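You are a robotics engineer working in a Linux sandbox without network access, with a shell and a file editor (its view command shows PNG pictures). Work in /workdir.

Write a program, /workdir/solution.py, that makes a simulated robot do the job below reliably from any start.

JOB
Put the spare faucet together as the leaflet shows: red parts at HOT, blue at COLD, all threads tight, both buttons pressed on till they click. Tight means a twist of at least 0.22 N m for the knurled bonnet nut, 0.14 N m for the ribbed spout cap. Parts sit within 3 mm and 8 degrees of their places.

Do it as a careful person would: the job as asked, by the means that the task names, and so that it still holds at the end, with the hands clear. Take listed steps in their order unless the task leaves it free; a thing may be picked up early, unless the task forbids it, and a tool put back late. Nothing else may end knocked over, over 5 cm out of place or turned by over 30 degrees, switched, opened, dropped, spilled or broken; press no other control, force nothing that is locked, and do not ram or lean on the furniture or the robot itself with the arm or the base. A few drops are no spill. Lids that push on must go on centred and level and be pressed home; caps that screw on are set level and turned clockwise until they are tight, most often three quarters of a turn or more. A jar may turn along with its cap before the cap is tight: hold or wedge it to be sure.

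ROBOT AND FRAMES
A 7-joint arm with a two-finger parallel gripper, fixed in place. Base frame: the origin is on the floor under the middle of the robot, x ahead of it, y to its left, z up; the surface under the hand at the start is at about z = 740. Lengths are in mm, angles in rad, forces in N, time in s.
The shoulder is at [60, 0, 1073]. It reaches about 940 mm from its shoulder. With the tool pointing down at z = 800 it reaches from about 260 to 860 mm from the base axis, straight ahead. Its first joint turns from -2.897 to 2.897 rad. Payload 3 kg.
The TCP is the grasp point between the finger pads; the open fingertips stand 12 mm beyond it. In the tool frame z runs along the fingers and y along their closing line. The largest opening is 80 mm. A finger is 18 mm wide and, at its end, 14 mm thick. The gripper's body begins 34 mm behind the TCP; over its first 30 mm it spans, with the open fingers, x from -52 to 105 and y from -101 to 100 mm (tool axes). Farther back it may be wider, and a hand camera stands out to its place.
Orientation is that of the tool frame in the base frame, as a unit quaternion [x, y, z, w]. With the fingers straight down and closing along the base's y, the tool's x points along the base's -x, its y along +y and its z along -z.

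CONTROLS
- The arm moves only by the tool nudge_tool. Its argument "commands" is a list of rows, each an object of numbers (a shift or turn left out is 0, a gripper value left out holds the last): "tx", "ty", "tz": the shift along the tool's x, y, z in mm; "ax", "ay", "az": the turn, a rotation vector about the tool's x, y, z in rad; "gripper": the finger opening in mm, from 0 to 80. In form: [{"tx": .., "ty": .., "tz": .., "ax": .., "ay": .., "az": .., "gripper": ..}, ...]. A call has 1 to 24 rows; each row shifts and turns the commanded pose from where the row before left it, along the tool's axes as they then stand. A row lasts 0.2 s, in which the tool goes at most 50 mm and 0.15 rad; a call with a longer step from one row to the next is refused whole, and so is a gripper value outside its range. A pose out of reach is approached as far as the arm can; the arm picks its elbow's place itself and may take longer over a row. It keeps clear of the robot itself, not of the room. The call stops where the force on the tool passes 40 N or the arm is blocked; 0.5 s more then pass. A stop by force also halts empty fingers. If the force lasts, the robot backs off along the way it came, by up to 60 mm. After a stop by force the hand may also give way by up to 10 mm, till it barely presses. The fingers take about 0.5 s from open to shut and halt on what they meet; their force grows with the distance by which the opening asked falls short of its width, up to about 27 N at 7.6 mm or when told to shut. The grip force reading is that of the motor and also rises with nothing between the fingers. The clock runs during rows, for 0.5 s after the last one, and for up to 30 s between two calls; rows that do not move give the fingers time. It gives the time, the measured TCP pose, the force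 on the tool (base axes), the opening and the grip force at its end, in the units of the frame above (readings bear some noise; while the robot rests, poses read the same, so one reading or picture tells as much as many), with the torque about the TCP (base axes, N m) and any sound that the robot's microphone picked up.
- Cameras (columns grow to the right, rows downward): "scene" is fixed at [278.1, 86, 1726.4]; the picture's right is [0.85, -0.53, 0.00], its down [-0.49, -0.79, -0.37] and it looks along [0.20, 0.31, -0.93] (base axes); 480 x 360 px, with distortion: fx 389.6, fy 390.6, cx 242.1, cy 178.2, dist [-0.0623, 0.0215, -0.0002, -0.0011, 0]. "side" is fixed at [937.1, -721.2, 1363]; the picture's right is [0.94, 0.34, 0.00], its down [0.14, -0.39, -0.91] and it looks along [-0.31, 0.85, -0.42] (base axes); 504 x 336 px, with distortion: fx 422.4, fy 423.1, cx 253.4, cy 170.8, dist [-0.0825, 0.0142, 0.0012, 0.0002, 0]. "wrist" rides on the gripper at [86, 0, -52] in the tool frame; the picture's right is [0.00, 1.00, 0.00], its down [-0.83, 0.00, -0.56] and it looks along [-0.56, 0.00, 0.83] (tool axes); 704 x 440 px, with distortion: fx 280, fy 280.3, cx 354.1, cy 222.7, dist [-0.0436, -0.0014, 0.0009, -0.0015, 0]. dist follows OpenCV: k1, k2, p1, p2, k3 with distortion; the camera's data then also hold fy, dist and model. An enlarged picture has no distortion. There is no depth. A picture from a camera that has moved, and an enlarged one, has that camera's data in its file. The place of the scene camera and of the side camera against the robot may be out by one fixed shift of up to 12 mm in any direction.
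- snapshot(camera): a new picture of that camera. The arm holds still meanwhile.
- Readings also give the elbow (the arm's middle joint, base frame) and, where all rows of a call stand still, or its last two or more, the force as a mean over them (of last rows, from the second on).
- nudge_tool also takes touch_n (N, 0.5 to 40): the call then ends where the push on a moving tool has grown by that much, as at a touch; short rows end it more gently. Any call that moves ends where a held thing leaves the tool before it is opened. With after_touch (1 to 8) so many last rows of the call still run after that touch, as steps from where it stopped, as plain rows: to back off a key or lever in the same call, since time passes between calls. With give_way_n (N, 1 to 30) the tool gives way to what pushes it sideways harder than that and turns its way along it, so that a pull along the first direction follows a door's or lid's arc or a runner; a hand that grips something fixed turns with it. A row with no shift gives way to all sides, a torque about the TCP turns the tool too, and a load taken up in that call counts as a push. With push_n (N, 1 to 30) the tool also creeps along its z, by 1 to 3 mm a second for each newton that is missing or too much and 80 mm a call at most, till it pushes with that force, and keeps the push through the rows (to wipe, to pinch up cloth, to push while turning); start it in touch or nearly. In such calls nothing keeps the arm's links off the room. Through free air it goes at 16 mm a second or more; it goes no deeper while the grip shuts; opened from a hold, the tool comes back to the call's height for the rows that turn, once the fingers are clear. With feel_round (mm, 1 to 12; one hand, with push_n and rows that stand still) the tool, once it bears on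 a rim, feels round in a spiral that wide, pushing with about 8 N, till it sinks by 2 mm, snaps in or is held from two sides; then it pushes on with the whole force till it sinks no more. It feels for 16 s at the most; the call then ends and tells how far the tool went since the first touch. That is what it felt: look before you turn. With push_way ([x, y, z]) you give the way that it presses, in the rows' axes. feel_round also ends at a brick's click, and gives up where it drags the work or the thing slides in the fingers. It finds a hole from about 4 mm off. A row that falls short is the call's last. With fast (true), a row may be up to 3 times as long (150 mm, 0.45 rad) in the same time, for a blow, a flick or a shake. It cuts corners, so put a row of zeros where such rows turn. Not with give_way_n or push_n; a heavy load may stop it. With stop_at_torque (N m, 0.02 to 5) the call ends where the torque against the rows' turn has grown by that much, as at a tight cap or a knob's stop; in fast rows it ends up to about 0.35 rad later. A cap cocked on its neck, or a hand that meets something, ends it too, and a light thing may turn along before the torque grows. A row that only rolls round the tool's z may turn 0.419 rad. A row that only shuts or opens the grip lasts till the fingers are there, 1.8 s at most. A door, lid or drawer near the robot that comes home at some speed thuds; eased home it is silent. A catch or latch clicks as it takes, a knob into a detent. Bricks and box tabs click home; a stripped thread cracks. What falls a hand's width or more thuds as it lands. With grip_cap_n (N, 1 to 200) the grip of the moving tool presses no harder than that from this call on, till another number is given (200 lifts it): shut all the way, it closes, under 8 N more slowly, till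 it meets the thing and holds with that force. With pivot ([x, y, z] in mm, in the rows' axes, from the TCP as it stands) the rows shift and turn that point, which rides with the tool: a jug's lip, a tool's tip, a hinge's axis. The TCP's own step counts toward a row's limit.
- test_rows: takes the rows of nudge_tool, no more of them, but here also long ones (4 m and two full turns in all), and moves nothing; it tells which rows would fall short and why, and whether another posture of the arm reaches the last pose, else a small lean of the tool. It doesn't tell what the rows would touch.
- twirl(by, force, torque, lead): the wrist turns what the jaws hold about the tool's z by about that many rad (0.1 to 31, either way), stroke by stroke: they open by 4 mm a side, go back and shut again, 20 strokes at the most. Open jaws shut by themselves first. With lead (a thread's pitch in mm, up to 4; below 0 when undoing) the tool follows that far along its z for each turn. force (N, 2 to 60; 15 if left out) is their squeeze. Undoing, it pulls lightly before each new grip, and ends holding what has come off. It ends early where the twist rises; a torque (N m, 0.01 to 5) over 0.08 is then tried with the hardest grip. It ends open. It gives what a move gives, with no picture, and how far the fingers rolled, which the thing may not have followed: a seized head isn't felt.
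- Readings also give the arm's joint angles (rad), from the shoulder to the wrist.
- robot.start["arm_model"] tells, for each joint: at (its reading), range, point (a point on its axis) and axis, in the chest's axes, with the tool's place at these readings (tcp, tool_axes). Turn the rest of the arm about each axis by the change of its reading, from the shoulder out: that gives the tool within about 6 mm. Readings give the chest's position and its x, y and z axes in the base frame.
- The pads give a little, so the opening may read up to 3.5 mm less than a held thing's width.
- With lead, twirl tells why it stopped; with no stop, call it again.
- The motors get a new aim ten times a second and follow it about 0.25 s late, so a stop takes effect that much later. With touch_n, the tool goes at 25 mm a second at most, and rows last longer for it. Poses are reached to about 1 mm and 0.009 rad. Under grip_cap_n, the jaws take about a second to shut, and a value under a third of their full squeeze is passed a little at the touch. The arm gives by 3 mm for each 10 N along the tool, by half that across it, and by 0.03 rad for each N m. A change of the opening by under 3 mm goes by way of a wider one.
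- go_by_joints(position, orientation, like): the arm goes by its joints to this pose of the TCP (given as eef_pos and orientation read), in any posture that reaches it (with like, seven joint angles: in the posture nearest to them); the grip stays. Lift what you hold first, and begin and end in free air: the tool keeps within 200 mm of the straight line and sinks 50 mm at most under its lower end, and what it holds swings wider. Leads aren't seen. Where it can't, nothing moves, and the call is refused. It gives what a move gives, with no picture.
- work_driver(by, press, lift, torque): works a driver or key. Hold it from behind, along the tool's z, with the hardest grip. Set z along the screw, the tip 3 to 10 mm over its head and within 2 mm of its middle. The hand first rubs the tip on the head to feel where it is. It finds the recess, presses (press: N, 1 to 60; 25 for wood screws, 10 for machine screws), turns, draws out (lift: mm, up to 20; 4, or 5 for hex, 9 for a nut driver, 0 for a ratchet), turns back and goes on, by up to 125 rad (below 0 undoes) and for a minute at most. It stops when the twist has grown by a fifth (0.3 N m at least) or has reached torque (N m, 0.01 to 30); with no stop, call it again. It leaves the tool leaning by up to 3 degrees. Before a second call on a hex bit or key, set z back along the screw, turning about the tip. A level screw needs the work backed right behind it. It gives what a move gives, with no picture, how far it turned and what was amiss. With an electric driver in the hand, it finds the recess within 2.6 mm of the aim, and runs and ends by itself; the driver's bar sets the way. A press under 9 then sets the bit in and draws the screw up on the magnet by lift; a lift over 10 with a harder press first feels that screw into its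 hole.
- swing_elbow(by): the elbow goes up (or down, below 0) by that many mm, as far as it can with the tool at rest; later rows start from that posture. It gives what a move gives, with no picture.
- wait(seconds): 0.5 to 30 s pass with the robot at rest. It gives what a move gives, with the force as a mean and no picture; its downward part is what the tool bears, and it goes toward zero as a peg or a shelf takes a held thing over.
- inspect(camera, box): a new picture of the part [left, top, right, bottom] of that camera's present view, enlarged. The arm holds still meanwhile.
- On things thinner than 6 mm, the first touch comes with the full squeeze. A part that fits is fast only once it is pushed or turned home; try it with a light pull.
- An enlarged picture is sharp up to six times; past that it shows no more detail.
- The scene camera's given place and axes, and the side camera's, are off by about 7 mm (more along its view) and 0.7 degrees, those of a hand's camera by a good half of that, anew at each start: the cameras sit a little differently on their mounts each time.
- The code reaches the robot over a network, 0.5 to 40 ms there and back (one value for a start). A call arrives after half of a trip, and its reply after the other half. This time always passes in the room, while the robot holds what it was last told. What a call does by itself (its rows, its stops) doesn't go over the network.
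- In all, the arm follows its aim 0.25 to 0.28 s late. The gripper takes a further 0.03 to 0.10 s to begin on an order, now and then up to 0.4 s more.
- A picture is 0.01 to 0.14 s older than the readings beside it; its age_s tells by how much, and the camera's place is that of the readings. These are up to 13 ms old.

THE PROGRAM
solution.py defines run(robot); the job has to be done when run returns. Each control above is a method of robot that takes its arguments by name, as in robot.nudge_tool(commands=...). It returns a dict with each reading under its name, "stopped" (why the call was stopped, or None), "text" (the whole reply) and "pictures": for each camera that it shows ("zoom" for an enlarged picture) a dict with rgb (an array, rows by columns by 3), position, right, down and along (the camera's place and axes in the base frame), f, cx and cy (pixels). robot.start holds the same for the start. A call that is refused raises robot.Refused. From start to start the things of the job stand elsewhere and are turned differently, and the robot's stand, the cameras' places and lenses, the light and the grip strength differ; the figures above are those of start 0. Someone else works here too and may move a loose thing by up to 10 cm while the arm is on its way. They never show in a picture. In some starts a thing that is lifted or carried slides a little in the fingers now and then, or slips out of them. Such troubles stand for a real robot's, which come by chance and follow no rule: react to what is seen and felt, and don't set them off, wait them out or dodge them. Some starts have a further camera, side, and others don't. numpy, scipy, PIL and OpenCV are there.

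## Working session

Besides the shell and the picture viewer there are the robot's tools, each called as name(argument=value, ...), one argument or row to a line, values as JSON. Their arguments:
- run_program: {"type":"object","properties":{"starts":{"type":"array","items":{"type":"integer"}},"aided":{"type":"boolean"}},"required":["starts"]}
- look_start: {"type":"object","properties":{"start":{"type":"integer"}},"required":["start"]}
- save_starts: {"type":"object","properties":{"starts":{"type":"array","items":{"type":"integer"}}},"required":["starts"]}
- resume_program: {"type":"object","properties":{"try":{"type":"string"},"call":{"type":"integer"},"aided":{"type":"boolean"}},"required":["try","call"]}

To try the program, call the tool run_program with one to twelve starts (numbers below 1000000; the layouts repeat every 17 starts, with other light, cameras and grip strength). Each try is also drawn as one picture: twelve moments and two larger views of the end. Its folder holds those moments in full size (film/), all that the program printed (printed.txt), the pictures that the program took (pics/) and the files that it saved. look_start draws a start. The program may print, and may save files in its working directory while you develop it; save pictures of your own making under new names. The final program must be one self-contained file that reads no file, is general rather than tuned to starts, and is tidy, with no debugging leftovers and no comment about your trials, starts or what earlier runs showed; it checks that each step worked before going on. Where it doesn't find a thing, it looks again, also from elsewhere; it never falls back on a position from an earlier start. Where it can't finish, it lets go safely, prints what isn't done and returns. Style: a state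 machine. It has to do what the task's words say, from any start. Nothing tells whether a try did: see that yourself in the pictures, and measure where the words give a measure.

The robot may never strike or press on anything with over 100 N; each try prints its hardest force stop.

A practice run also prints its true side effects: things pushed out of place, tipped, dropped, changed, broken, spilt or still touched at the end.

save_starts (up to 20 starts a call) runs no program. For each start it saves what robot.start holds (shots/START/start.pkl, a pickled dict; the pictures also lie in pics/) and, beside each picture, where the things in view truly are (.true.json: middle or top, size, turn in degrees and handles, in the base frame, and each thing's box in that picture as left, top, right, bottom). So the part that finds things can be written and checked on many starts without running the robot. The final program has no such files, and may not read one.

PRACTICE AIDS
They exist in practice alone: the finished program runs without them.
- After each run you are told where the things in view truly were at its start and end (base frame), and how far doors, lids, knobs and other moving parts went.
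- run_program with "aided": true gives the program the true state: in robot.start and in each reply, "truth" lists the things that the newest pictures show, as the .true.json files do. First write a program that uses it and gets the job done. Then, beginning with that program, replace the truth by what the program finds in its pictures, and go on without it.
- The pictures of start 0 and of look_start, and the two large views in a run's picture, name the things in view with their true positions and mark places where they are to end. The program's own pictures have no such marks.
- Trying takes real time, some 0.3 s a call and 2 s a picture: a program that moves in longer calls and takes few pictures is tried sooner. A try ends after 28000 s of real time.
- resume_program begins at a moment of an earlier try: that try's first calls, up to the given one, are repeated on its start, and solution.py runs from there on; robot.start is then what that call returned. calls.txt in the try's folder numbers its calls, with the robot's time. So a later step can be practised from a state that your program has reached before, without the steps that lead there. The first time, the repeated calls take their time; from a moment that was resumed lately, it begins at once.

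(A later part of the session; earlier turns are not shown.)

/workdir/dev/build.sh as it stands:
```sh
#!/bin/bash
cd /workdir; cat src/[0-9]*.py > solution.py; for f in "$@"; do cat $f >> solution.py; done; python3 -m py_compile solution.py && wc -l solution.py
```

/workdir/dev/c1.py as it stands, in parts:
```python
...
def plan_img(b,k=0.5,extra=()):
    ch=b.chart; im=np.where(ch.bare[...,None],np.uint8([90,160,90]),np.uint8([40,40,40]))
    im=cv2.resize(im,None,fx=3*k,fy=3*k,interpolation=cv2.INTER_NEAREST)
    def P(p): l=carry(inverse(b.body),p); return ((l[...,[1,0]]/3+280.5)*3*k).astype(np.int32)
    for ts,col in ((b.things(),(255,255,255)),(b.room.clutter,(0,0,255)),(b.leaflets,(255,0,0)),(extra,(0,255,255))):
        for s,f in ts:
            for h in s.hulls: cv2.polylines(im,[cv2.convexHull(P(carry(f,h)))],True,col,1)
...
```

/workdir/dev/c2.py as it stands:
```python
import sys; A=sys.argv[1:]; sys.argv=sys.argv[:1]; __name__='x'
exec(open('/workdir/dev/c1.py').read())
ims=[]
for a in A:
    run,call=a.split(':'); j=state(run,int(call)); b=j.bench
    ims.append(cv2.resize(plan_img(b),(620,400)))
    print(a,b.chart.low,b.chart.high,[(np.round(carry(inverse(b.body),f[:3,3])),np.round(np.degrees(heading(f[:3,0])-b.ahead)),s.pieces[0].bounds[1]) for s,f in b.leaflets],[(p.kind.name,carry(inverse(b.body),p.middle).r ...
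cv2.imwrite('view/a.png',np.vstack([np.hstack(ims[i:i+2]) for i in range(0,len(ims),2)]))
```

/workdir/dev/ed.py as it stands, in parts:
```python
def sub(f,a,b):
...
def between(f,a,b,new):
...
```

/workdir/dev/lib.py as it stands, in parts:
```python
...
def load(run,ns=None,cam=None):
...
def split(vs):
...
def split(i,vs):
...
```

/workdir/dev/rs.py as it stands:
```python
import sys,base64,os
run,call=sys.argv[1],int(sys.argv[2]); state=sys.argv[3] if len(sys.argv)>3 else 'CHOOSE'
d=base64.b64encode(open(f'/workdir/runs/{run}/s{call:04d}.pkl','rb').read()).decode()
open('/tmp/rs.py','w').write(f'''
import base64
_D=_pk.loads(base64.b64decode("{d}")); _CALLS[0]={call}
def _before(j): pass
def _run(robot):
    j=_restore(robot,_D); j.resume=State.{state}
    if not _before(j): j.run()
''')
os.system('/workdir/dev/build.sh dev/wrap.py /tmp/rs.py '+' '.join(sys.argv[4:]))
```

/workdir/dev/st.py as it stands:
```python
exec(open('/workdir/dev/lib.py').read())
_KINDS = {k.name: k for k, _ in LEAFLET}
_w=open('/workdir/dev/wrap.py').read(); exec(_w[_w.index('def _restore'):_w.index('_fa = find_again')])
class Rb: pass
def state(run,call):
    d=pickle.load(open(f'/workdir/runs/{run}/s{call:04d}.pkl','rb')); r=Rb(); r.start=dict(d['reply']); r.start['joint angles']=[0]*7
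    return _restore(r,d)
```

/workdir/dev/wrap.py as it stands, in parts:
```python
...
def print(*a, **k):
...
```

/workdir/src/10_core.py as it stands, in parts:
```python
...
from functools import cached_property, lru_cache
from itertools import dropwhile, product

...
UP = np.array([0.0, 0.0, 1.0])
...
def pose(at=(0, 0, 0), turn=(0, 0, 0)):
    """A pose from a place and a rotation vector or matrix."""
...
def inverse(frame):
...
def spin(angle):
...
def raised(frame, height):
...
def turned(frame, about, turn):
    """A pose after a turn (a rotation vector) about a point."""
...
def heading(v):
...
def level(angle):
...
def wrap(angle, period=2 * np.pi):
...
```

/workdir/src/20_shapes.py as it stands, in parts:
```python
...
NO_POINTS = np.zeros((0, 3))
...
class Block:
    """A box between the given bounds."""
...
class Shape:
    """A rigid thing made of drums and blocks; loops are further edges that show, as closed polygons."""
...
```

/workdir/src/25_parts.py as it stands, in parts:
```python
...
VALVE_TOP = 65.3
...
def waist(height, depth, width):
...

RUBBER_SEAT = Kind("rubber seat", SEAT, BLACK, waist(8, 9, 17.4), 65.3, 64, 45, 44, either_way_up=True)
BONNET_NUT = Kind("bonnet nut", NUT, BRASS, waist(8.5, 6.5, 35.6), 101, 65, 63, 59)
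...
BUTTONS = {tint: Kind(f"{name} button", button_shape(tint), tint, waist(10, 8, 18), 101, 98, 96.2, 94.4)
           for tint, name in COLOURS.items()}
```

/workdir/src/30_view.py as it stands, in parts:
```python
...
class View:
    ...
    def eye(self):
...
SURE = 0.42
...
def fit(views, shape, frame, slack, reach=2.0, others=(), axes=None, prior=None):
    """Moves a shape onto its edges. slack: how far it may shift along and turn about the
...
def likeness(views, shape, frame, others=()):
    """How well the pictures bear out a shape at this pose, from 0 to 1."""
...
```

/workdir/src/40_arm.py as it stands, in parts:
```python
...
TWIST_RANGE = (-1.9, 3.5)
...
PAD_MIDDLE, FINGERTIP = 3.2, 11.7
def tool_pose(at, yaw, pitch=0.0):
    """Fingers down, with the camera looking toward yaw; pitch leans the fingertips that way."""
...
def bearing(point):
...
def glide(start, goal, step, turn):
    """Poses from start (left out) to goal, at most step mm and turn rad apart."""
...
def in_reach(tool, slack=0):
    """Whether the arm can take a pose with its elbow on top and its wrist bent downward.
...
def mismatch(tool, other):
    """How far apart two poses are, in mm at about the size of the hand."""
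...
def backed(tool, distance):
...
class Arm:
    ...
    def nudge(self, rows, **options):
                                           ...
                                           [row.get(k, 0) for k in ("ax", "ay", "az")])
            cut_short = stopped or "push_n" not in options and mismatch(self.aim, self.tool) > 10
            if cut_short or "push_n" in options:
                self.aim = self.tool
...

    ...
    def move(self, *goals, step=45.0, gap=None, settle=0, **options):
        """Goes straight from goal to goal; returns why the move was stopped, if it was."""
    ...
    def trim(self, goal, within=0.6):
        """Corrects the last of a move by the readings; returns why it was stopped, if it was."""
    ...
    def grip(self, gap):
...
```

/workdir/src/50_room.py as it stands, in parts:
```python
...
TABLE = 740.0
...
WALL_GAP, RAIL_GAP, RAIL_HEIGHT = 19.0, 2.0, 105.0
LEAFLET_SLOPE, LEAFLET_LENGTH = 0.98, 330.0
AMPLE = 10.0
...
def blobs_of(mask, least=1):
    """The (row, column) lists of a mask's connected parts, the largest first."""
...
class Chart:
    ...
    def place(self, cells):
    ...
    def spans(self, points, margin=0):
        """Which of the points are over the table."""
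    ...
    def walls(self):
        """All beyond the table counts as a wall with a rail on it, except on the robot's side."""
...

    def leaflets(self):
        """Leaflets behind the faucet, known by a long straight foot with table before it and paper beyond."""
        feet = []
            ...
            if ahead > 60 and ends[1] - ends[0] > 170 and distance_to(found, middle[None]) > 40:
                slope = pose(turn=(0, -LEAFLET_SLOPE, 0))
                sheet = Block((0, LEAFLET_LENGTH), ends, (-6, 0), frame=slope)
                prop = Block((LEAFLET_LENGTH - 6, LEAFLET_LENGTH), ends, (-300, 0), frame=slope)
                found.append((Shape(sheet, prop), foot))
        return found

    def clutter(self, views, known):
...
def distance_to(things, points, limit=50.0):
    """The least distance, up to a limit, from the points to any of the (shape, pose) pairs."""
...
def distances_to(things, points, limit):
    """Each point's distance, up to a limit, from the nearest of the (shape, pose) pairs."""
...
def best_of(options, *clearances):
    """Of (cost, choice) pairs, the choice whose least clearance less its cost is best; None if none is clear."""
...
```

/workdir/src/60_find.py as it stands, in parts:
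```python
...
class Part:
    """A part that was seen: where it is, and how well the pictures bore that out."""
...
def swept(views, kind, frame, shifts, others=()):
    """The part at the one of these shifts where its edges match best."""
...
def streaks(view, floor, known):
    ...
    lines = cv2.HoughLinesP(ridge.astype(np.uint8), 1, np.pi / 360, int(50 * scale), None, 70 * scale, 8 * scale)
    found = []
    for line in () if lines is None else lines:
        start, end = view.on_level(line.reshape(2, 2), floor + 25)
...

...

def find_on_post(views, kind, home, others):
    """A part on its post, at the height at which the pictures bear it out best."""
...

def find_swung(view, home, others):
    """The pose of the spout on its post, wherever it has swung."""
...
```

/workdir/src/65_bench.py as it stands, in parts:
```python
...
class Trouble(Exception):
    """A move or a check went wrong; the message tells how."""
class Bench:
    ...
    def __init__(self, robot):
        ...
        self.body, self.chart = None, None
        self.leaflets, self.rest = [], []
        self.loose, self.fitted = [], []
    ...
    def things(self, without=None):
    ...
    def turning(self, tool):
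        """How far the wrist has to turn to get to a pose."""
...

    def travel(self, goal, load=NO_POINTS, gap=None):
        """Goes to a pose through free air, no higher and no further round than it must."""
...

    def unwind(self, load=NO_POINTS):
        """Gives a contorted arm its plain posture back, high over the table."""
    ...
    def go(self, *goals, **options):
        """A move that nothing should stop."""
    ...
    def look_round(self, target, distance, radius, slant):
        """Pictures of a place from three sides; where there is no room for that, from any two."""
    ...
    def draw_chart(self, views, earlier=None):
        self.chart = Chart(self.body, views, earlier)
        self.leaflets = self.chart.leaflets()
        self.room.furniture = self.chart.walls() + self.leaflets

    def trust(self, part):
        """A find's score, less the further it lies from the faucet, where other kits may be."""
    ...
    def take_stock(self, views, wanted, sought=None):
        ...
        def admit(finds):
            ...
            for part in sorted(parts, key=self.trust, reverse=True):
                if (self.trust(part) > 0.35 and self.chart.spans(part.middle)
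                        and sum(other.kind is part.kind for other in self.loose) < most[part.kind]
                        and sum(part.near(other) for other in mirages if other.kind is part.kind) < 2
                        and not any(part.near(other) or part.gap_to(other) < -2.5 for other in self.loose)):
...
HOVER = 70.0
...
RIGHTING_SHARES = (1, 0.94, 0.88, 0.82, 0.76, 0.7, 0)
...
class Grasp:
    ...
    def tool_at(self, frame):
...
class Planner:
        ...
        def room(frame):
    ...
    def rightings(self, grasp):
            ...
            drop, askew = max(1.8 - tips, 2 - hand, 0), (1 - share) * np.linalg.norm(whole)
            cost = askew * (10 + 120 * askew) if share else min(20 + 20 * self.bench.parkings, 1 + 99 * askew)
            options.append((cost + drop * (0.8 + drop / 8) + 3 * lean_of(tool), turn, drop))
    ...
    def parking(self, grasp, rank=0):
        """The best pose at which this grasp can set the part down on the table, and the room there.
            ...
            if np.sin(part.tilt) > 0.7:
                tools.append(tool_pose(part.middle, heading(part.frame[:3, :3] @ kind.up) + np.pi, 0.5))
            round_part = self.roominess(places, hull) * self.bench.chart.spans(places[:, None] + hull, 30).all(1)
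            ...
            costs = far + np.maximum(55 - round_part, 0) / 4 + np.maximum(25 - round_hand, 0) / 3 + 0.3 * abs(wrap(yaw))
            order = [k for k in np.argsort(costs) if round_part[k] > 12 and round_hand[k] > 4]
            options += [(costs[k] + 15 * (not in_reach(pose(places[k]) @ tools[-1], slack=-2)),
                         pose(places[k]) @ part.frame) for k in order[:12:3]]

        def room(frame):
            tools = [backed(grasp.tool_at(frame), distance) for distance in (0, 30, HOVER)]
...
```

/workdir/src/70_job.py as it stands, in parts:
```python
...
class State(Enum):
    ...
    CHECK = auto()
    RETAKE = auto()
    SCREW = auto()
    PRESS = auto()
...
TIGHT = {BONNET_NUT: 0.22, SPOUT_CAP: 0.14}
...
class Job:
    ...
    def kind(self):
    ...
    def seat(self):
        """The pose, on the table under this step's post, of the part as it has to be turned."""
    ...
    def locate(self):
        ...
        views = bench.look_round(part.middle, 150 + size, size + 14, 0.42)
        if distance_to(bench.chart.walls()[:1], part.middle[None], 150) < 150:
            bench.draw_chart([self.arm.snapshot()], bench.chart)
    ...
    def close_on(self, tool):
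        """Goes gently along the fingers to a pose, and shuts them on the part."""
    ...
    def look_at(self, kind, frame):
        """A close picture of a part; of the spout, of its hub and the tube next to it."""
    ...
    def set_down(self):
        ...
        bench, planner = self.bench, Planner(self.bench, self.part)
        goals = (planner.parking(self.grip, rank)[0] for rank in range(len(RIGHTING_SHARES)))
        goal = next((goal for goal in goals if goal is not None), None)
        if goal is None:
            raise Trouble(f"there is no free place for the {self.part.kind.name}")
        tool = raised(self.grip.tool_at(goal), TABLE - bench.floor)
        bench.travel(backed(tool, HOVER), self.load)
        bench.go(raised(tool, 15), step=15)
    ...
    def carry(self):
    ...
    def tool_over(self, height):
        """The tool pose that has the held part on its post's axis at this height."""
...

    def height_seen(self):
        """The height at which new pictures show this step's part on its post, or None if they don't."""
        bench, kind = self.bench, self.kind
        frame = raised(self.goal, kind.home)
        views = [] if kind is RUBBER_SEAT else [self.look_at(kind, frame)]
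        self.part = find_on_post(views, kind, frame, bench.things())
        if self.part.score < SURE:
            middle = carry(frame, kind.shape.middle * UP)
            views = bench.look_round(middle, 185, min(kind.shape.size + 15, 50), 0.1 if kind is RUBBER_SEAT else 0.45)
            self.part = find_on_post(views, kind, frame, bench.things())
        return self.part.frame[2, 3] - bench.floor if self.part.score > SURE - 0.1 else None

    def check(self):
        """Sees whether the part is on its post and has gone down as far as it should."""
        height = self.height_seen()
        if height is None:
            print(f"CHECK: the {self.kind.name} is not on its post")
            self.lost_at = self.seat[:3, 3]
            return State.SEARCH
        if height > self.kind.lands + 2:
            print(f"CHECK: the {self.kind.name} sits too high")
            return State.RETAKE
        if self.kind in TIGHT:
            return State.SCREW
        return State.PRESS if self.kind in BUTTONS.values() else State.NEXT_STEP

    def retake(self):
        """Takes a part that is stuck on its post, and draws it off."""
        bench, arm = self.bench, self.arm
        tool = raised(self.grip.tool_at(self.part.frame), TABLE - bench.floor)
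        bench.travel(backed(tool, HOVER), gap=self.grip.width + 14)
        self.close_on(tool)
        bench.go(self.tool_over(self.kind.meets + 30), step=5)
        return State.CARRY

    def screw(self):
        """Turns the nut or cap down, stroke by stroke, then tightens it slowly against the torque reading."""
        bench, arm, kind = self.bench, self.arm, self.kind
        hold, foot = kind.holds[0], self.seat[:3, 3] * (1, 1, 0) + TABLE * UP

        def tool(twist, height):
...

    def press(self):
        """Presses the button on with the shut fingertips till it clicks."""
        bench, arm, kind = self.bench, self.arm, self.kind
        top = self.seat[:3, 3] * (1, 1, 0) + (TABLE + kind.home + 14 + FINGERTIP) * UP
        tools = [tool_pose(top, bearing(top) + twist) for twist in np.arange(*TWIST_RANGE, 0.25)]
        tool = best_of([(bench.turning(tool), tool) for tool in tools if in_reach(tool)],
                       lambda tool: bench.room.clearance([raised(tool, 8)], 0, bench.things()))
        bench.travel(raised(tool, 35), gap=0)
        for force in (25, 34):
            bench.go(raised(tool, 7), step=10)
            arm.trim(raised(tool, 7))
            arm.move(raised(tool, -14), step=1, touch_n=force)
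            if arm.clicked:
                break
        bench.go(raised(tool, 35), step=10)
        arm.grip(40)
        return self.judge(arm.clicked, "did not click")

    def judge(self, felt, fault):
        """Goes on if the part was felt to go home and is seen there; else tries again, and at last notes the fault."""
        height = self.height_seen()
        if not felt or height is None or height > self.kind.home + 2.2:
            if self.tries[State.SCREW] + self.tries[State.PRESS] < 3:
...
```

```bash
cd /workdir; python3 - <<'E'
import re,glob,collections
S=collections.defaultdict(list)
for f in sorted(glob.glob('runs/02[3-8]*/log.txt')):
    st=None;n=0
    for l in open(f):
        if re.match(r'[A-Z_]+ ',l): st=l.split()[0];n=0
        if 'pic ' in l: n+=1
        m=re.match(r'  => part ([a-z ]+) \[.* h([-\d.]+) score ([\d.]+)',l)
        if m and st in('CHECK','SCREW','PRESS'): S[(m[1].replace('red ','').replace('blue ',''),st)].append((float(m[3]),float(m[2]),n,f[5:-8]))
for k,v in S.items():
    v.sort(); hs=sorted(x[1] for x in v)
    print(k,len(v),'low',[(a,b,c) for a,b,c,d in v[:4]],'med',v[len(v)//2][0],'h',hs[:2],hs[len(hs)//2],hs[-3:])
E
```

```text
('chrome bell', 'CHECK') 27 low [(0.58, 45.1, 1), (0.61, 44.9, 1), (0.62, 44.3, 1), (0.63, 44.7, 1)] med 0.75 h [41.9, 43.4] 44.2 [44.8, 44.9, 45.1]
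('rubber seat', 'CHECK') 47 low [(0.3, 63.4, 3), (0.33, 67.0, 3), (0.62, 44.3, 3), (0.66, 44.5, 3)] med 0.8 h [43.3, 43.5] 45.4 [55.4, 63.4, 67.0]
('cartridge', 'CHECK') 31 low [(0.17, 61.4, 4), (0.19, 61.7, 4), (0.69, 53.6, 1), (0.71, 54.2, 1)] med 0.82 h [53.6, 53.8] 54.3 [55.2, 61.4, 61.7]
('bonnet nut', 'CHECK') 27 low [(0.87, 63.5, 1), (0.88, 63.2, 1), (0.88, 63.5, 1), (0.89, 63.2, 1)] med 0.91 h [63.1, 63.1] 63.4 [63.5, 63.6, 63.6]
('bonnet nut', 'SCREW') 27 low [(0.79, 58.8, 1), (0.88, 58.6, 1), (0.88, 59.0, 1), (0.89, 58.6, 1)] med 0.91 h [58.4, 58.6] 58.8 [59.0, 59.1, 59.1]
('acrylic knob', 'CHECK') 26 low [(0.64, 77.9, 1), (0.66, 77.9, 1), (0.69, 77.9, 1), (0.71, 77.7, 1)] med 0.79 h [77.4, 77.4] 77.9 [78.0, 78.2, 78.2]
('button', 'CHECK') 25 low [(0.71, 93.3, 1), (0.71, 94.9, 1), (0.71, 95.4, 1), (0.73, 94.7, 1)] med 0.88 h [93.3, 94.2] 95.1 [95.6, 95.7, 95.8]
('button', 'PRESS') 24 low [(0.69, 94.3, 1), (0.7, 93.7, 1), (0.73, 95.0, 1), (0.74, 93.1, 1)] med 0.86 h [93.1, 93.5] 94.2 [95.2, 95.5, 95.7]
('diverter', 'CHECK') 12 low [(0.59, 67.1, 1), (0.65, 66.7, 1), (0.66, 66.8, 1), (0.66, 67.1, 1)] med 0.69 h [66.7, 66.8] 67.1 [67.1, 67.4, 67.4]
('nylon ring', 'CHECK') 12 low [(0.81, 43.4, 1), (0.87, 43.8, 1), (0.87, 44.4, 1), (0.88, 43.7, 1)] med 0.89 h [43.1, 43.4] 43.7 [43.9, 44.4, 44.5]
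('spout', 'CHECK') 11 low [(0.57, 53.5, 1), (0.61, 53.0, 1), (0.65, 53.4, 1), (0.65, 53.6, 1)] med 0.75 h [52.6, 53.0] 53.2 [53.5, 53.6, 54.0]
('spout cap', 'CHECK') 11 low [(0.31, 82.9, 4), (0.84, 88.6, 1), (0.87, 88.6, 1), (0.87, 88.6, 1)] med 0.88 h [82.9, 88.2] 88.6 [88.8, 88.8, 88.9]
('spout cap', 'SCREW') 10 low [(0.87, 84.0, 1), (0.9, 84.0, 1), (0.9, 84.2, 1), (0.9, 84.5, 1)] med 0.91 h [84.0, 84.0] 84.2 [84.2, 84.2, 84.5]
```

```bash
cd /workdir; cat > /tmp/e.py <<'E'
exec(open('/workdir/dev/ed.py').read())
sub('25','waist(8, 9, 17.4), 65.3, 64, 45, 44,','waist(8, 10.5, 17.4), 65.3, 62.5, 48, 44,')
sub('40','''            cut_short = stopped or "push_n" not in options and mismatch(self.aim, self.tool) > 10
''','''            give = 10 + np.linalg.norm(self.reply["force"])
            cut_short = stopped or "push_n" not in options and mismatch(self.aim, self.tool) > give
''')
between('60','def find_on_post','def find_swung','''def find_on_post(views, kind, home, others, cocked=False):
    """A part on its post, level or cocked, at the height at which the pictures bear it out best."""
    parts, middle = [Part(kind, home, 0.0)], carry(home, kind.shape.middle * UP)
    frames = [turned(home, middle, 0.3 * level(yaw)) for yaw in np.arange(8) * np.pi / 4] if cocked else [home]
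    slack = (1.5, 1.5, 3, 0.15, 0.15, 0) if cocked else (0.15, 0.15, 3, 0, 0, 0.05 * (kind.ways < 24))
    for start, low in product(frames, np.arange(-1, kind.meets - kind.home + 3, 8)) if views else ():
        frame = swept(views, kind, start, np.arange(low, low + 8, 0.5)[:, None] * UP, others).frame
        frame = fit(views, kind.shape, frame, slack, 1.2, others, axes=pose(frame[:3, 3]))
        parts.append(Part(kind, frame, likeness(views, kind.shape, frame, others) - 0.1 * cocked))
    return max(parts, key=lambda part: part.score)


''')
E
cat dev/ed.py; python3 /tmp/e.py; dev/build.sh; cat dev/lib.py | head -30; cat > dev/t3.py <<'E'
exec(open('/workdir/dev/st.py').read())
def prev(run,call): return max(int(f[-8:-4]) for f in glob.glob(f'runs/{run}/s[0-9]*.pkl') if int(f[-8:-4])<=call)
for run,call,ns in (('028_start6',381,[139,140,141]),('028_start14',204,[75,76,77]),('028_start5',677,[178,179,180])):
    j=state(run,prev(run,call)); b=j.bench; vs=load(run,ns); k=j.kind; b.loose=[]
    for c in (False,True):
        t=time.time(); p=find_on_post(vs,k,raised(j.seat,k.home),b.things(),c); print(run,k.name,c,p.middle.round(1),round(np.degrees(p.tilt)),round(p.score,2),round(time.time()-t,1))
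E
python3 dev/t3.py
```

```text
def sub(f,a,b):
    f='/workdir/src/'+[x for x in __import__('os').listdir('/workdir/src') if x.startswith(str(f))][0]
    s=open(f).read(); assert s.count(a)>=1,(f,a); open(f,'w').write(s.replace(a,b,1))
def between(f,a,b,new):
    f='/workdir/src/'+[x for x in __import__('os').listdir('/workdir/src') if x.startswith(str(f))][0]
    s=open(f).read(); i=s.index(a); j=s.index(b,i) if b else len(s); open(f,'w').write(s[:i]+new+s[j:])
2353 solution.py
import sys,pickle,glob,json,time,os
for _f in sorted(glob.glob('/workdir/src/[0-9]*.py')): exec(compile(open(_f).read(),_f,'exec'))
sys.path.insert(0,'/workdir/dev')
from mont import mont
np.set_printoptions(precision=2,suppress=True,linewidth=200)
PAL=np.array([[90,160,90],[255,255,255],[0,0,0],[0,0,255],[255,60,0],[0,200,255],[60,100,150],[200,0,200],[60,60,60]],np.uint8)
def truth_of(i):
    T={}
    for c in ('scene','wrist','side'):
        for t in json.load(open(f'/workdir/shots/{i%17}/pics/000_{c}.true.json'))['things']: T[(t['name'],tuple(t['centre']))]=t
    return list(T.values())
def draw(view,things,im=None,col=(0,0,255),k=1):
    im=view.rgb[...,::-1].copy() if im is None else im
    for shape,frame in things:
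        for u in view.outline(shape,frame,gap=1.2)[1]: cv2.circle(im,tuple(np.round(((u+.5)*k-.5)).astype(int)),0 if view.scale(frame[:3,3])*k<3 else 1,col,-1)
    return im
class _A(Arm):
    def __init__(s,d,cam): s.d=d; s.camera=cam
    tool=property(lambda s:s.d['tool']); gap=property(lambda s:s.d['gap'])
def load(run,ns=None,cam=None):
    fs=sorted(glob.glob(f'/workdir/runs/{run}/v[0-9]*.pkl'))
    if cam is None:
        cam=Camera(); d=pickle.load(open(fs[-1],'rb')); cam.error=d['error']; cam.cast=d['cast']
    out=[]
    for k,f in enumerate(fs,1):
        if ns is not None and k not in ns: continue
        d=pickle.load(open(f,'rb')); d['picture']['rgb']=cv2.imdecode(d['picture']['png'],1)
        v=_A(d,cam).view_of(d['picture']); v.d=d; v.number=k; out.append(v)
    return out
def bgr(v): return v.rgb[...,::-1].copy()
028_start6 rubber seat False [ 356.4 -660.   813.6] 0 0.33 0.4
028_start6 rubber seat True [ 356.7 -660.3  805.5] 22 0.58 1.9
028_start14 rubber seat False [249.8 683.5 803. ] 0 0.4 0.3
028_start14 rubber seat True [250.3 683.4 806.8] 20 0.73 2.0
028_start5 spout cap False [609.8 255.  834.2] 0 0.32 0.5
028_start5 spout cap True [609.8 255.2 834.2] 18 0.22 3.2
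```

```bash
cd /workdir; cat > /tmp/e.py <<'E'
exec(open('/workdir/dev/ed.py').read())
# --- chart
sub('50','''    def leaflets(self):
        """Leaflets behind the faucet, known by a long straight foot with table before it and paper beyond."""''','''    def leaflets(self, known):
        """Leaflets behind the faucet, told by a long straight foot with table before it and paper beyond."""''')
sub('50','''        found = []
        for _, angle, ahead''','''        found = list(known)
        for _, angle, ahead''')
sub('50','''                slope = pose(turn=(0, -LEAFLET_SLOPE, 0))
                sheet = Block((0, LEAFLET_LENGTH), ends, (-6, 0), frame=slope)
                prop = Block((LEAFLET_LENGTH - 6, LEAFLET_LENGTH), ends, (-300, 0), frame=slope)
                found.append((Shape(sheet, prop), foot))
        return found
''','''                sheet = Block((0, LEAFLET_LENGTH), ends, (-6, 0), frame=LEAFLET_SLOPE)
                prop = Block((LEAFLET_LENGTH - 6, LEAFLET_LENGTH), ends, (-300, 0), frame=LEAFLET_SLOPE)
                found.append((Shape(sheet, prop), foot))
        return found

    def ramps(self, leaflets):
        """Wherever else the back of the table has not been seen, a further leaflet may stand."""
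        first = self.HALF + 20
        hidden = cv2.morphologyEx((~self.bare[first:]).astype(np.uint8), cv2.MORPH_OPEN, np.ones((35, 17)))
        feet = self.place(np.stack([first + hidden.argmax(0), np.arange(hidden.shape[1])], axis=1))
        points = carry(self.body, feet @ np.eye(2, 3))
        doubtful = self.spans(points, 5) & (distances_to(leaflets, points, 50) > 45)
        steps = feet[:, 0] // 40
        runs = [feet[blob[:, 1]] for step in np.unique(steps) for blob in blobs_of((doubtful & (steps == step))[None], 4)]
        return [(Shape(Block((0, LEAFLET_LENGTH), (-5, 5) + run[[0, -1], 1], (-150, 0), frame=LEAFLET_SLOPE)),
                 self.body @ pose((run[:, 0].min(), 0, 0))) for run in runs]
''')
sub('50','LEAFLET_SLOPE, LEAFLET_LENGTH = 0.98, 330.0','LEAFLET_SLOPE, LEAFLET_LENGTH = pose(turn=(0, -0.98, 0)), 330.0')
sub('65','''        self.leaflets = self.chart.leaflets()
        self.room.furniture = self.chart.walls() + self.leaflets
''','''        self.leaflets = self.chart.leaflets(self.leaflets if earlier else ())
        self.ramps = self.chart.ramps(self.leaflets)
        self.room.furniture = self.chart.walls() + self.leaflets + self.ramps
''')
sub('65','self.leaflets, self.rest = [], []','self.leaflets, self.ramps, self.rest = [], [], []')
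sub('65','''                if (self.trust(part) > 0.35 and self.chart.spans(part.middle)
''','''                if (self.trust(part) > 0.35 and self.chart.spans(part.middle)
                        and distance_to(self.ramps, part.middle[None]) > 0
''')
sub('70','if distance_to(bench.chart.walls()[:1], part.middle[None], 150) < 150:','if distance_to(bench.chart.walls()[:1] + bench.ramps, part.middle[None], 150) < 150:')
# --- travel
between('65','    def travel(self','    def unwind','''    def route(self, goal, load=NO_POINTS, gap=None):
        """The corners of a way to a pose through free air, no higher and no further round than it must be; or None."""
        start, width, things = self.arm.aim, max(self.arm.gap, gap or 0), self.things()
        middle, routes = self.open_place, [(0.0, [goal])]
        for extra, steepness in product((0, 30, 60, 100, 160), (0, 20)):
            height = max(start[2, 3], goal[2, 3]) + extra
            ways = [steepness * UP - tool[:3, 2] for tool in (start, goal)]
            up, over = (pose(way * (height - tool[2, 3]) / max(way[2], 0.7)) @ tool
                        for tool, way in zip((start, goal), ways))
            routes.append((0.5 + extra / 80, [up, over, goal]))
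            for share in (0, 1):
                turns = [pose((*middle[:2], height)) @ spin(share * wrap(bearing(middle) - bearing(tool[:3, 3])))
                         @ pose(turn=tool[:3, :3]) for tool in (up, over)]
                routes.append((2 + extra / 80, [up, *turns, over, goal]))

        def clearance(route):
            path = [tool for a, b in zip([start, *route], route) for tool in glide(a, b, 15.0, 0.15)]
            path = list(dropwhile(lambda tool: not in_reach(tool, slack=1) or backs_out(tool), path))
            if not all(in_reach(tool, slack=1) for tool in path):
                return -np.inf
            path = [raised(tool, -min(8, mismatch(tool, start) / 3, mismatch(tool, goal) / 3)) for tool in path]
            return self.room.clearance(path, width, things, load, least=-1) + 1

        def backs_out(tool):
            change = inverse(start) @ tool
            return np.allclose(change, pose(np.clip(change[2, 3], -35, 0) * UP), atol=0.05)

        return best_of(routes, clearance)

    def travel(self, goal, load=NO_POINTS, gap=None):
        route = self.route(goal, load, gap)
        if route is None:
            raise Trouble("there is no clear way for the hand")
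        self.go(*route, step=30 if len(load) else 45, gap=gap, settle=1)
        if self.arm.contortion > 0.45:
            self.arm.call("swing_elbow", by=300)

''')
sub('65','min(20 + 20 * self.bench.parkings, 1 + 99 * askew)','min(30 + 20 * self.bench.parkings, 1 + 99 * askew)')
sub('65','''            order = [k for k in np.argsort(costs) if round_part[k] > 12 and round_hand[k] > 4]
            options += [(costs[k] + 15 * (not in_reach(pose(places[k]) @ tools[-1], slack=-2)),
                         pose(places[k]) @ part.frame) for k in order[:12:3]]
''','''            order = [k for k in np.argsort(costs) if round_part[k] > 12 and round_hand[k] > 4]
            order = (k for k in order[:150:3] if in_reach(pose(places[k]) @ backed(tools[0], HOVER), slack=-1))
            options += [(costs[k] + 15 * (not in_reach(pose(places[k]) @ tools[-1], slack=-2)),
                         pose(places[k]) @ part.frame) for k in islice(order, 4)]
''')
sub('65',"heading(part.frame[:3, :3] @ kind.up) + np.pi, 0.5))","heading(part.frame[:3, :3] @ kind.up) + np.pi, 0.6))")
sub('10','import dropwhile, product','import dropwhile, islice, product')
sub('70','''        goals = (planner.parking(self.grip, rank)[0] for rank in range(len(RIGHTING_SHARES)))
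        goal = next((goal for goal in goals if goal is not None), None)
        if goal is None:
            raise Trouble(f"there is no free place for the {self.part.kind.name}")
        tool = raised(self.grip.tool_at(goal), TABLE - bench.floor)
''','''        for rank in range(len(RIGHTING_SHARES)):
            goal = planner.parking(self.grip, rank)[0]
            tool = None if goal is None else raised(self.grip.tool_at(goal), TABLE - bench.floor)
            if tool is not None and bench.route(backed(tool, HOVER), self.load):
                break
        else:
            raise Trouble(f"there is no free place for the {self.part.kind.name}")
''')
# --- check
between('70','    def height_seen','    def screw','''    def height_seen(self):
        """The height at which new pictures show this step's part on its post, or None if they don't."""
        bench, kind = self.bench, self.kind
        frame = raised(self.goal, kind.home)
        views = [] if kind is RUBBER_SEAT else [self.look_at(kind, frame)]
        self.part = find_on_post(views, kind, frame, bench.things())
        if self.part.score < SURE + 0.1:
            middle = carry(frame, kind.shape.middle * UP)
            views = bench.look_round(middle, 185, min(kind.shape.size + 15, 50), 0.1 if kind is RUBBER_SEAT else 0.45)
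            self.part = find_on_post(views, kind, frame, bench.things())
        if self.part.score < SURE + 0.1:
            cocked = find_on_post(views, kind, frame, bench.things(), cocked=True)
            self.part = max(self.part, cocked, key=lambda part: part.score)
        rise = (carry(self.part.frame, kind.shape.hull) - carry(frame, kind.shape.hull))[:, 2].max()
        return kind.home + rise if self.part.score > SURE else None

    def check(self):
        """Sees whether the part is on its post and has gone down as far as it should."""
        kind, height = self.kind, self.height_seen()
        down = height is not None and height < kind.lands + 2
        if kind is RUBBER_SEAT and not down and self.tries[State.TAMP] < self.tries[State.GRASP]:
            return State.TAMP
        if height is None:
            print(f"CHECK: the {kind.name} is not on its post")
            self.lost_at = self.seat[:3, 3]
            return State.SEARCH
        if not down and kind is not RUBBER_SEAT:
            print(f"CHECK: the {kind.name} sits too high")
            return State.RETAKE
        if kind in TIGHT:
            return State.SCREW
        return State.PRESS if kind in BUTTONS.values() else State.NEXT_STEP

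    def tamp(self):
        """Pushes a seat that has caught in the mouth of its post on in; the cartridge will take it the rest of the way."""
        self.bear_on(VALVE_TOP + 9, forces=(6, 12))
        return State.CHECK

    def retake(self):
        """Takes a part that is stuck on its post, and draws it off."""
        bench, hold = self.bench, self.kind.holds[0]
        tool = self.tool_over(carry(self.part.frame, hold.at)[2] - hold.at[2] - bench.floor)
        bench.travel(backed(tool, HOVER), gap=self.grip.width + 14)
        self.close_on(tool)
        bench.go(self.tool_over(self.kind.meets + 30), step=5)
        return State.CARRY

''')
between('70','    def press(self)','    def judge','''    def press(self):
        self.bear_on(self.kind.home + 14, forces=(25, 34))
        return self.judge(self.arm.clicked, "did not click")

    def bear_on(self, height, forces):
        """Presses with the shut fingertips on what is at this height on the post, harder each time till it clicks."""
        bench, arm = self.bench, self.arm
        top = self.seat[:3, 3] * (1, 1, 0) + (TABLE + height + FINGERTIP) * UP
        tools = [tool_pose(top, bearing(top) + twist) for twist in np.arange(*TWIST_RANGE, 0.25)]
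        tool = best_of([(bench.turning(tool), tool) for tool in tools if in_reach(tool)],
                       lambda tool: bench.room.clearance([raised(tool, 8)], 0, bench.things()))
        bench.travel(raised(tool, 35), gap=0)
        for force in forces:
            bench.go(raised(tool, 7), step=10)
            arm.trim(raised(tool, 7))
            arm.move(raised(tool, -8 - force / 2), step=1.1, touch_n=force)
            if arm.clicked:
                break
        bench.go(raised(tool, 35), step=10)
        arm.grip(40)

''')
sub('70','''    RETAKE = auto()
''','''    TAMP = auto()
    RETAKE = auto()
''')
E
python3 /tmp/e.py; dev/build.sh; python3 dev/t1.py | head -1; python3 dev/t2.py | tail -6;  sed -i 's/(extra,(0,255,255))/(b.chart.ramps(b.leaflets),(0,255,255))/' dev/c1.py; python3 dev/c2.py 028_start5:716 028_start5:742 028_start14:320 028_start8:$(ls runs/028_start8/s0*.pkl | head -1 | sed 's/.*s0*\([0-9]*\).pkl/\1/') 028_start6:63 028_start2:$(ls runs/028_start2/s0*.pkl | head -1 | sed 's/.*s0*\([0-9]*\).pkl/\1/') >/dev/null; grep -h "touch_n': [23][45]" runs/02[5678]*/log.txt | sed 's/.*n21//; s/p\[[^]]*\]//; s/j3.*lean//' | cut -c1-130 | head -12
```

```text
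2391 solution.py
[242.95 301.54 745.02] [245.45 301.19 780.11] lean 1.2553696754056676 twist 1.9851598181959105 z [ 0.94 -0.13 -0.31] bearing 1.0188847927543998 -0.13754804263948386 from 2.6987770087766503 [236.76 526.77 740.78]
23 26 lean 0.47 twist 2.69 [ 0.99 -0.   -0.17] [-23.6   0.   11.3] drop 0.0 tilt 0.34 hand -0.5 part 165.6 park 4.3
24 36 lean 0.28 twist 2.70 [ 1.   -0.    0.02] [-34.1   0.    8.5] drop 1.4 tilt 0.34 hand 10.0 part 163.3 park 5.0
25 20 lean 0.62 twist 2.69 [ 0.97 -0.   -0.25] [-15.6   0.   16.9] drop 0.5 tilt 0.34 hand -1.4 part 159.6 park 5.5
25 20 lean 0.62 twist 2.69 [ 0.97  0.   -0.25] [-15.6  -0.   16.9] drop 0.5 tilt 0.34 hand -1.4 part 172.7 park 5.6
25 20 lean 0.57 twist 2.69 [ 0.97 -0.   -0.26] [-19.1   0.   11.6] drop 5.5 tilt 0.23 hand -inf part 166.6 park 1.5
25 26 lean 0.47 twist 2.69 [ 0.99 -0.   -0.17] [-23.6   0.   11.3] drop 0.0 tilt 0.34 hand -4.9 part 165.6 park 4.3
    t755 n22 {'touch_n': 25}  e[ 0.14  0.29 14.6 ] 0.00 F[-1.6, -1.3, 5.2] Mz-0.01 g0.1/21.5 snap stopped in row 20: the force on 
 {'touch_n': 25}  e[ 0.1   0.49 14.9 ] 0.00 F[-0.4, 0.5, 0.0] Mz-0.02 g0.0/20.8 snap stopped in row 19: the force on the tool chan
 {'touch_n': 25}  e[-0.39 -0.3  14.9 ] 0.01 F[-2.3, -3.2, 4.4] Mz0.0 g0.1/17.1 snap stopped in row 19: the force on the tool chang
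 {'touch_n': 25}  e[ 0.52  0.47 15.1 ] 0.00 F[-0.3, -0.1, 1.3] Mz-0.01 g0.3/16.7 snap stopped in row 18: the force on the tool cha
 {'touch_n': 25}  e[ 0.33  0.92 14.9 ] 0.00 F[-0.6, -0.9, 2.9] Mz0.0 g0.0/32.7 snap stopped in row 20: the force on the tool chang
 {'touch_n': 25}  e[-0.66  1.42 14.6 ] 0.00 F[-1.5, -0.9, 1.5] Mz-0.01 g0.1/32.7  stopped in row 18: the force on the tool changed
 {'touch_n': 25}  e[-0.15 -1.37 15.9 ] 0.00 F[-0.2, -0.9, 4.0] Mz0.0 g0.0/21.2  stopped in row 18: the force on the tool changed b
 {'touch_n': 25}  e[ 0.09 -0.07 14.8 ] 0.00 F[0.3, 0.5, 0.9] Mz-0.01 g0.2/20.9 snap stopped in row 16: the force on the tool chang
 {'touch_n': 25}  e[-0.16  0.46 15.5 ] 0.01 F[-2.5, -2.2, 3.9] Mz-0.04 g0.0/32.6 snap stopped in row 17: the force on the tool cha
    t1114 n22 {'touch_n': 25}  e[-0.37 -0.54 14.5 ] 0.00 F[-1.5, -0.3, 1.7] Mz-0.02 g0.2/32.2 snap stopped in row 19: the force on
 {'touch_n': 25}  e[ 0.45 -0.24 14.5 ] 0.00 F[-1.0, -0.7, 3.9] Mz0.03 g0.0/17.9 snap stopped in row 21: the force on the tool chan
 {'touch_n': 25}  e[ 0.41  0.16 15.7 ] 0.00 F[-1.0, -0.8, 3.5] Mz0.01 g0.1/17.8 snap stopped in row 19: the force on the tool chan
```

View /workdir/view/a.png

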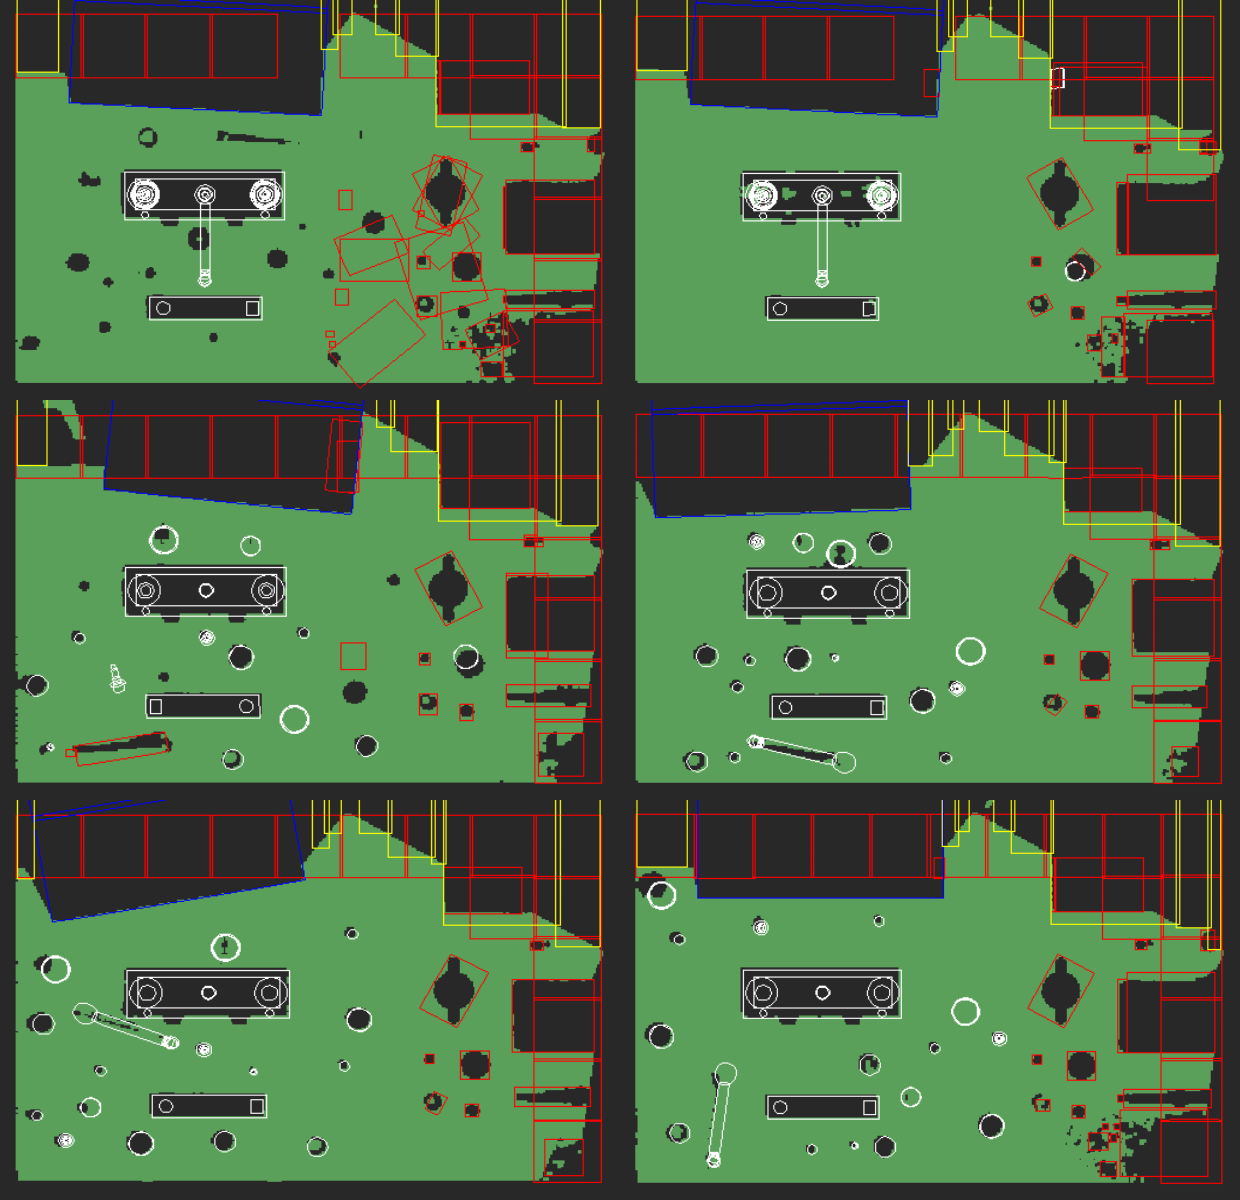

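```bash
cd /workdir; cat > /tmp/e.py <<'E'
exec(open('/workdir/dev/ed.py').read())
sub('50','np.ones((35, 17))','np.ones((35, 23))')
sub('65','distance_to(self.ramps, part.middle[None]) > 0','distance_to(self.ramps, part.middle[None]) > -15')
sub('70','step=1.1, touch_n=force','step=0.7 + force / 45, touch_n=force')
E
python3 /tmp/e.py; cat dev/one.py; python3 dev/rs.py 028_start14 320 PLAN dev/one.py; sed -n '319,322p' runs/028_start14/calls.txt | cut -c1-120; rm -rf runs/02[0-7]*/pics
```

```text
_ns = Job.next_step
def _ns2(self):
    _ns(self); return State.WITHDRAW
Job.next_step = _ns2
2507 solution.py
319 570.7 s nudge_tool
320 570.7 s inspect
321 579.5 s nudge_tool
322 581.9 s nudge_tool
```

resume_program(
  try="028_start14",
  call=320,
  aided=true,
)

```text
start 14: the program ran to its end; ended at 654 s after 52 calls; force stops 0; side effects: none; picture: runs/029_start14/film.png
truly, at the start (base frame, mm): rubber seat middle [183.0, 756.0, 745.0], turned 178.0 degrees; red cartridge middle [556.0, 396.0, 763.0], turned 17.0 degrees; chrome bell middle [333.0, 723.0, 757.0], turned -131.0 degrees; acrylic knob middle [281.0, 488.0, 751.0], turned 48.0 degrees; rubber seat middle [166.0, 551.0, 745.0], turned 32.0 degrees; blue cartridge middle [265.0, 553.0, 763.0], turned 105.0 degrees; chrome bell middle [269.0, 350.0, 757.0], turned -116.0 degrees; acrylic knob middle [374.0, 306.0, 751.0], turned 117.0 degrees; brass diverter middle [-55.0, 605.0, 755.0], turned -107.0 degrees; nylon ring middle [147.0, 374.0, 744.0], turned -41.0 degrees; swing spout middle [40.0, 520.0, 761.0], turned -132.0 degrees; knurled bonnet nut middle [5.0, 696.0, 747.0], turned -78.0 degrees; red button middle [113.0, 703.0, 747.0], turned 121.0 degrees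; knurled bonnet nut middle [322.0, 230.0, 747.0], turned -46.0 degrees; blue button middle [385.0, 442.0, 747.0], turned 2.0 degrees; ribbed spout cap middle [429.0, 613.0, 751.0], turned 145.0 degrees
truly, at the end (base frame, mm): rubber seat middle [394.0, 540.0, 789.0], turned 168.0 degrees; red cartridge middle [250.0, 683.0, 818.0], turned 134.0 degrees; chrome bell middle [333.0, 723.0, 757.0], turned -131.0 degrees; acrylic knob middle [281.0, 488.0, 751.0], turned 48.0 degrees; rubber seat middle [250.0, 684.0, 789.0], turned 45.0 degrees; blue cartridge middle [265.0, 553.0, 763.0], turned 105.0 degrees; chrome bell middle [269.0, 350.0, 757.0], turned -116.0 degrees; acrylic knob middle [421.0, 353.0, 751.0], turned -18.0 degrees; brass diverter middle [-55.0, 605.0, 755.0], turned -107.0 degrees; nylon ring middle [147.0, 374.0, 744.0], turned -41.0 degrees; swing spout middle [40.0, 520.0, 761.0], turned -132.0 degrees; knurled bonnet nut middle [5.0, 696.0, 747.0], turned -78.0 degrees; red button middle [113.0, 703.0, 747.0], turned 121.0 degrees; knurled bonnet nut middle [322.0, 230.0, 747.0], turned -46.0 degrees; blue button middle [385.0, 442.0, 747.0], turned 2.0 degrees; ribbed spout cap middle [429.0, 613.0, 751.0], turned 145.0 degrees
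Not done: blue cartridge on the COLD post; bonnet nut on the HOT post; bonnet nut on the COLD post; chrome bell on the HOT post; chrome bell on the COLD post; acrylic knob on the HOT post; acrylic knob on the COLD post; red button on the HOT post; blue button on the COLD post; diverter on the middle post; nylon ring on the middle post; spout on the middle post; spout cap on the middle post
real 80s cpu 12s pics 13 MB 199
```

```bash
cd /workdir; dev/build.sh dev/wrap.py dev/flip.py
```

```text
2511 solution.py
```

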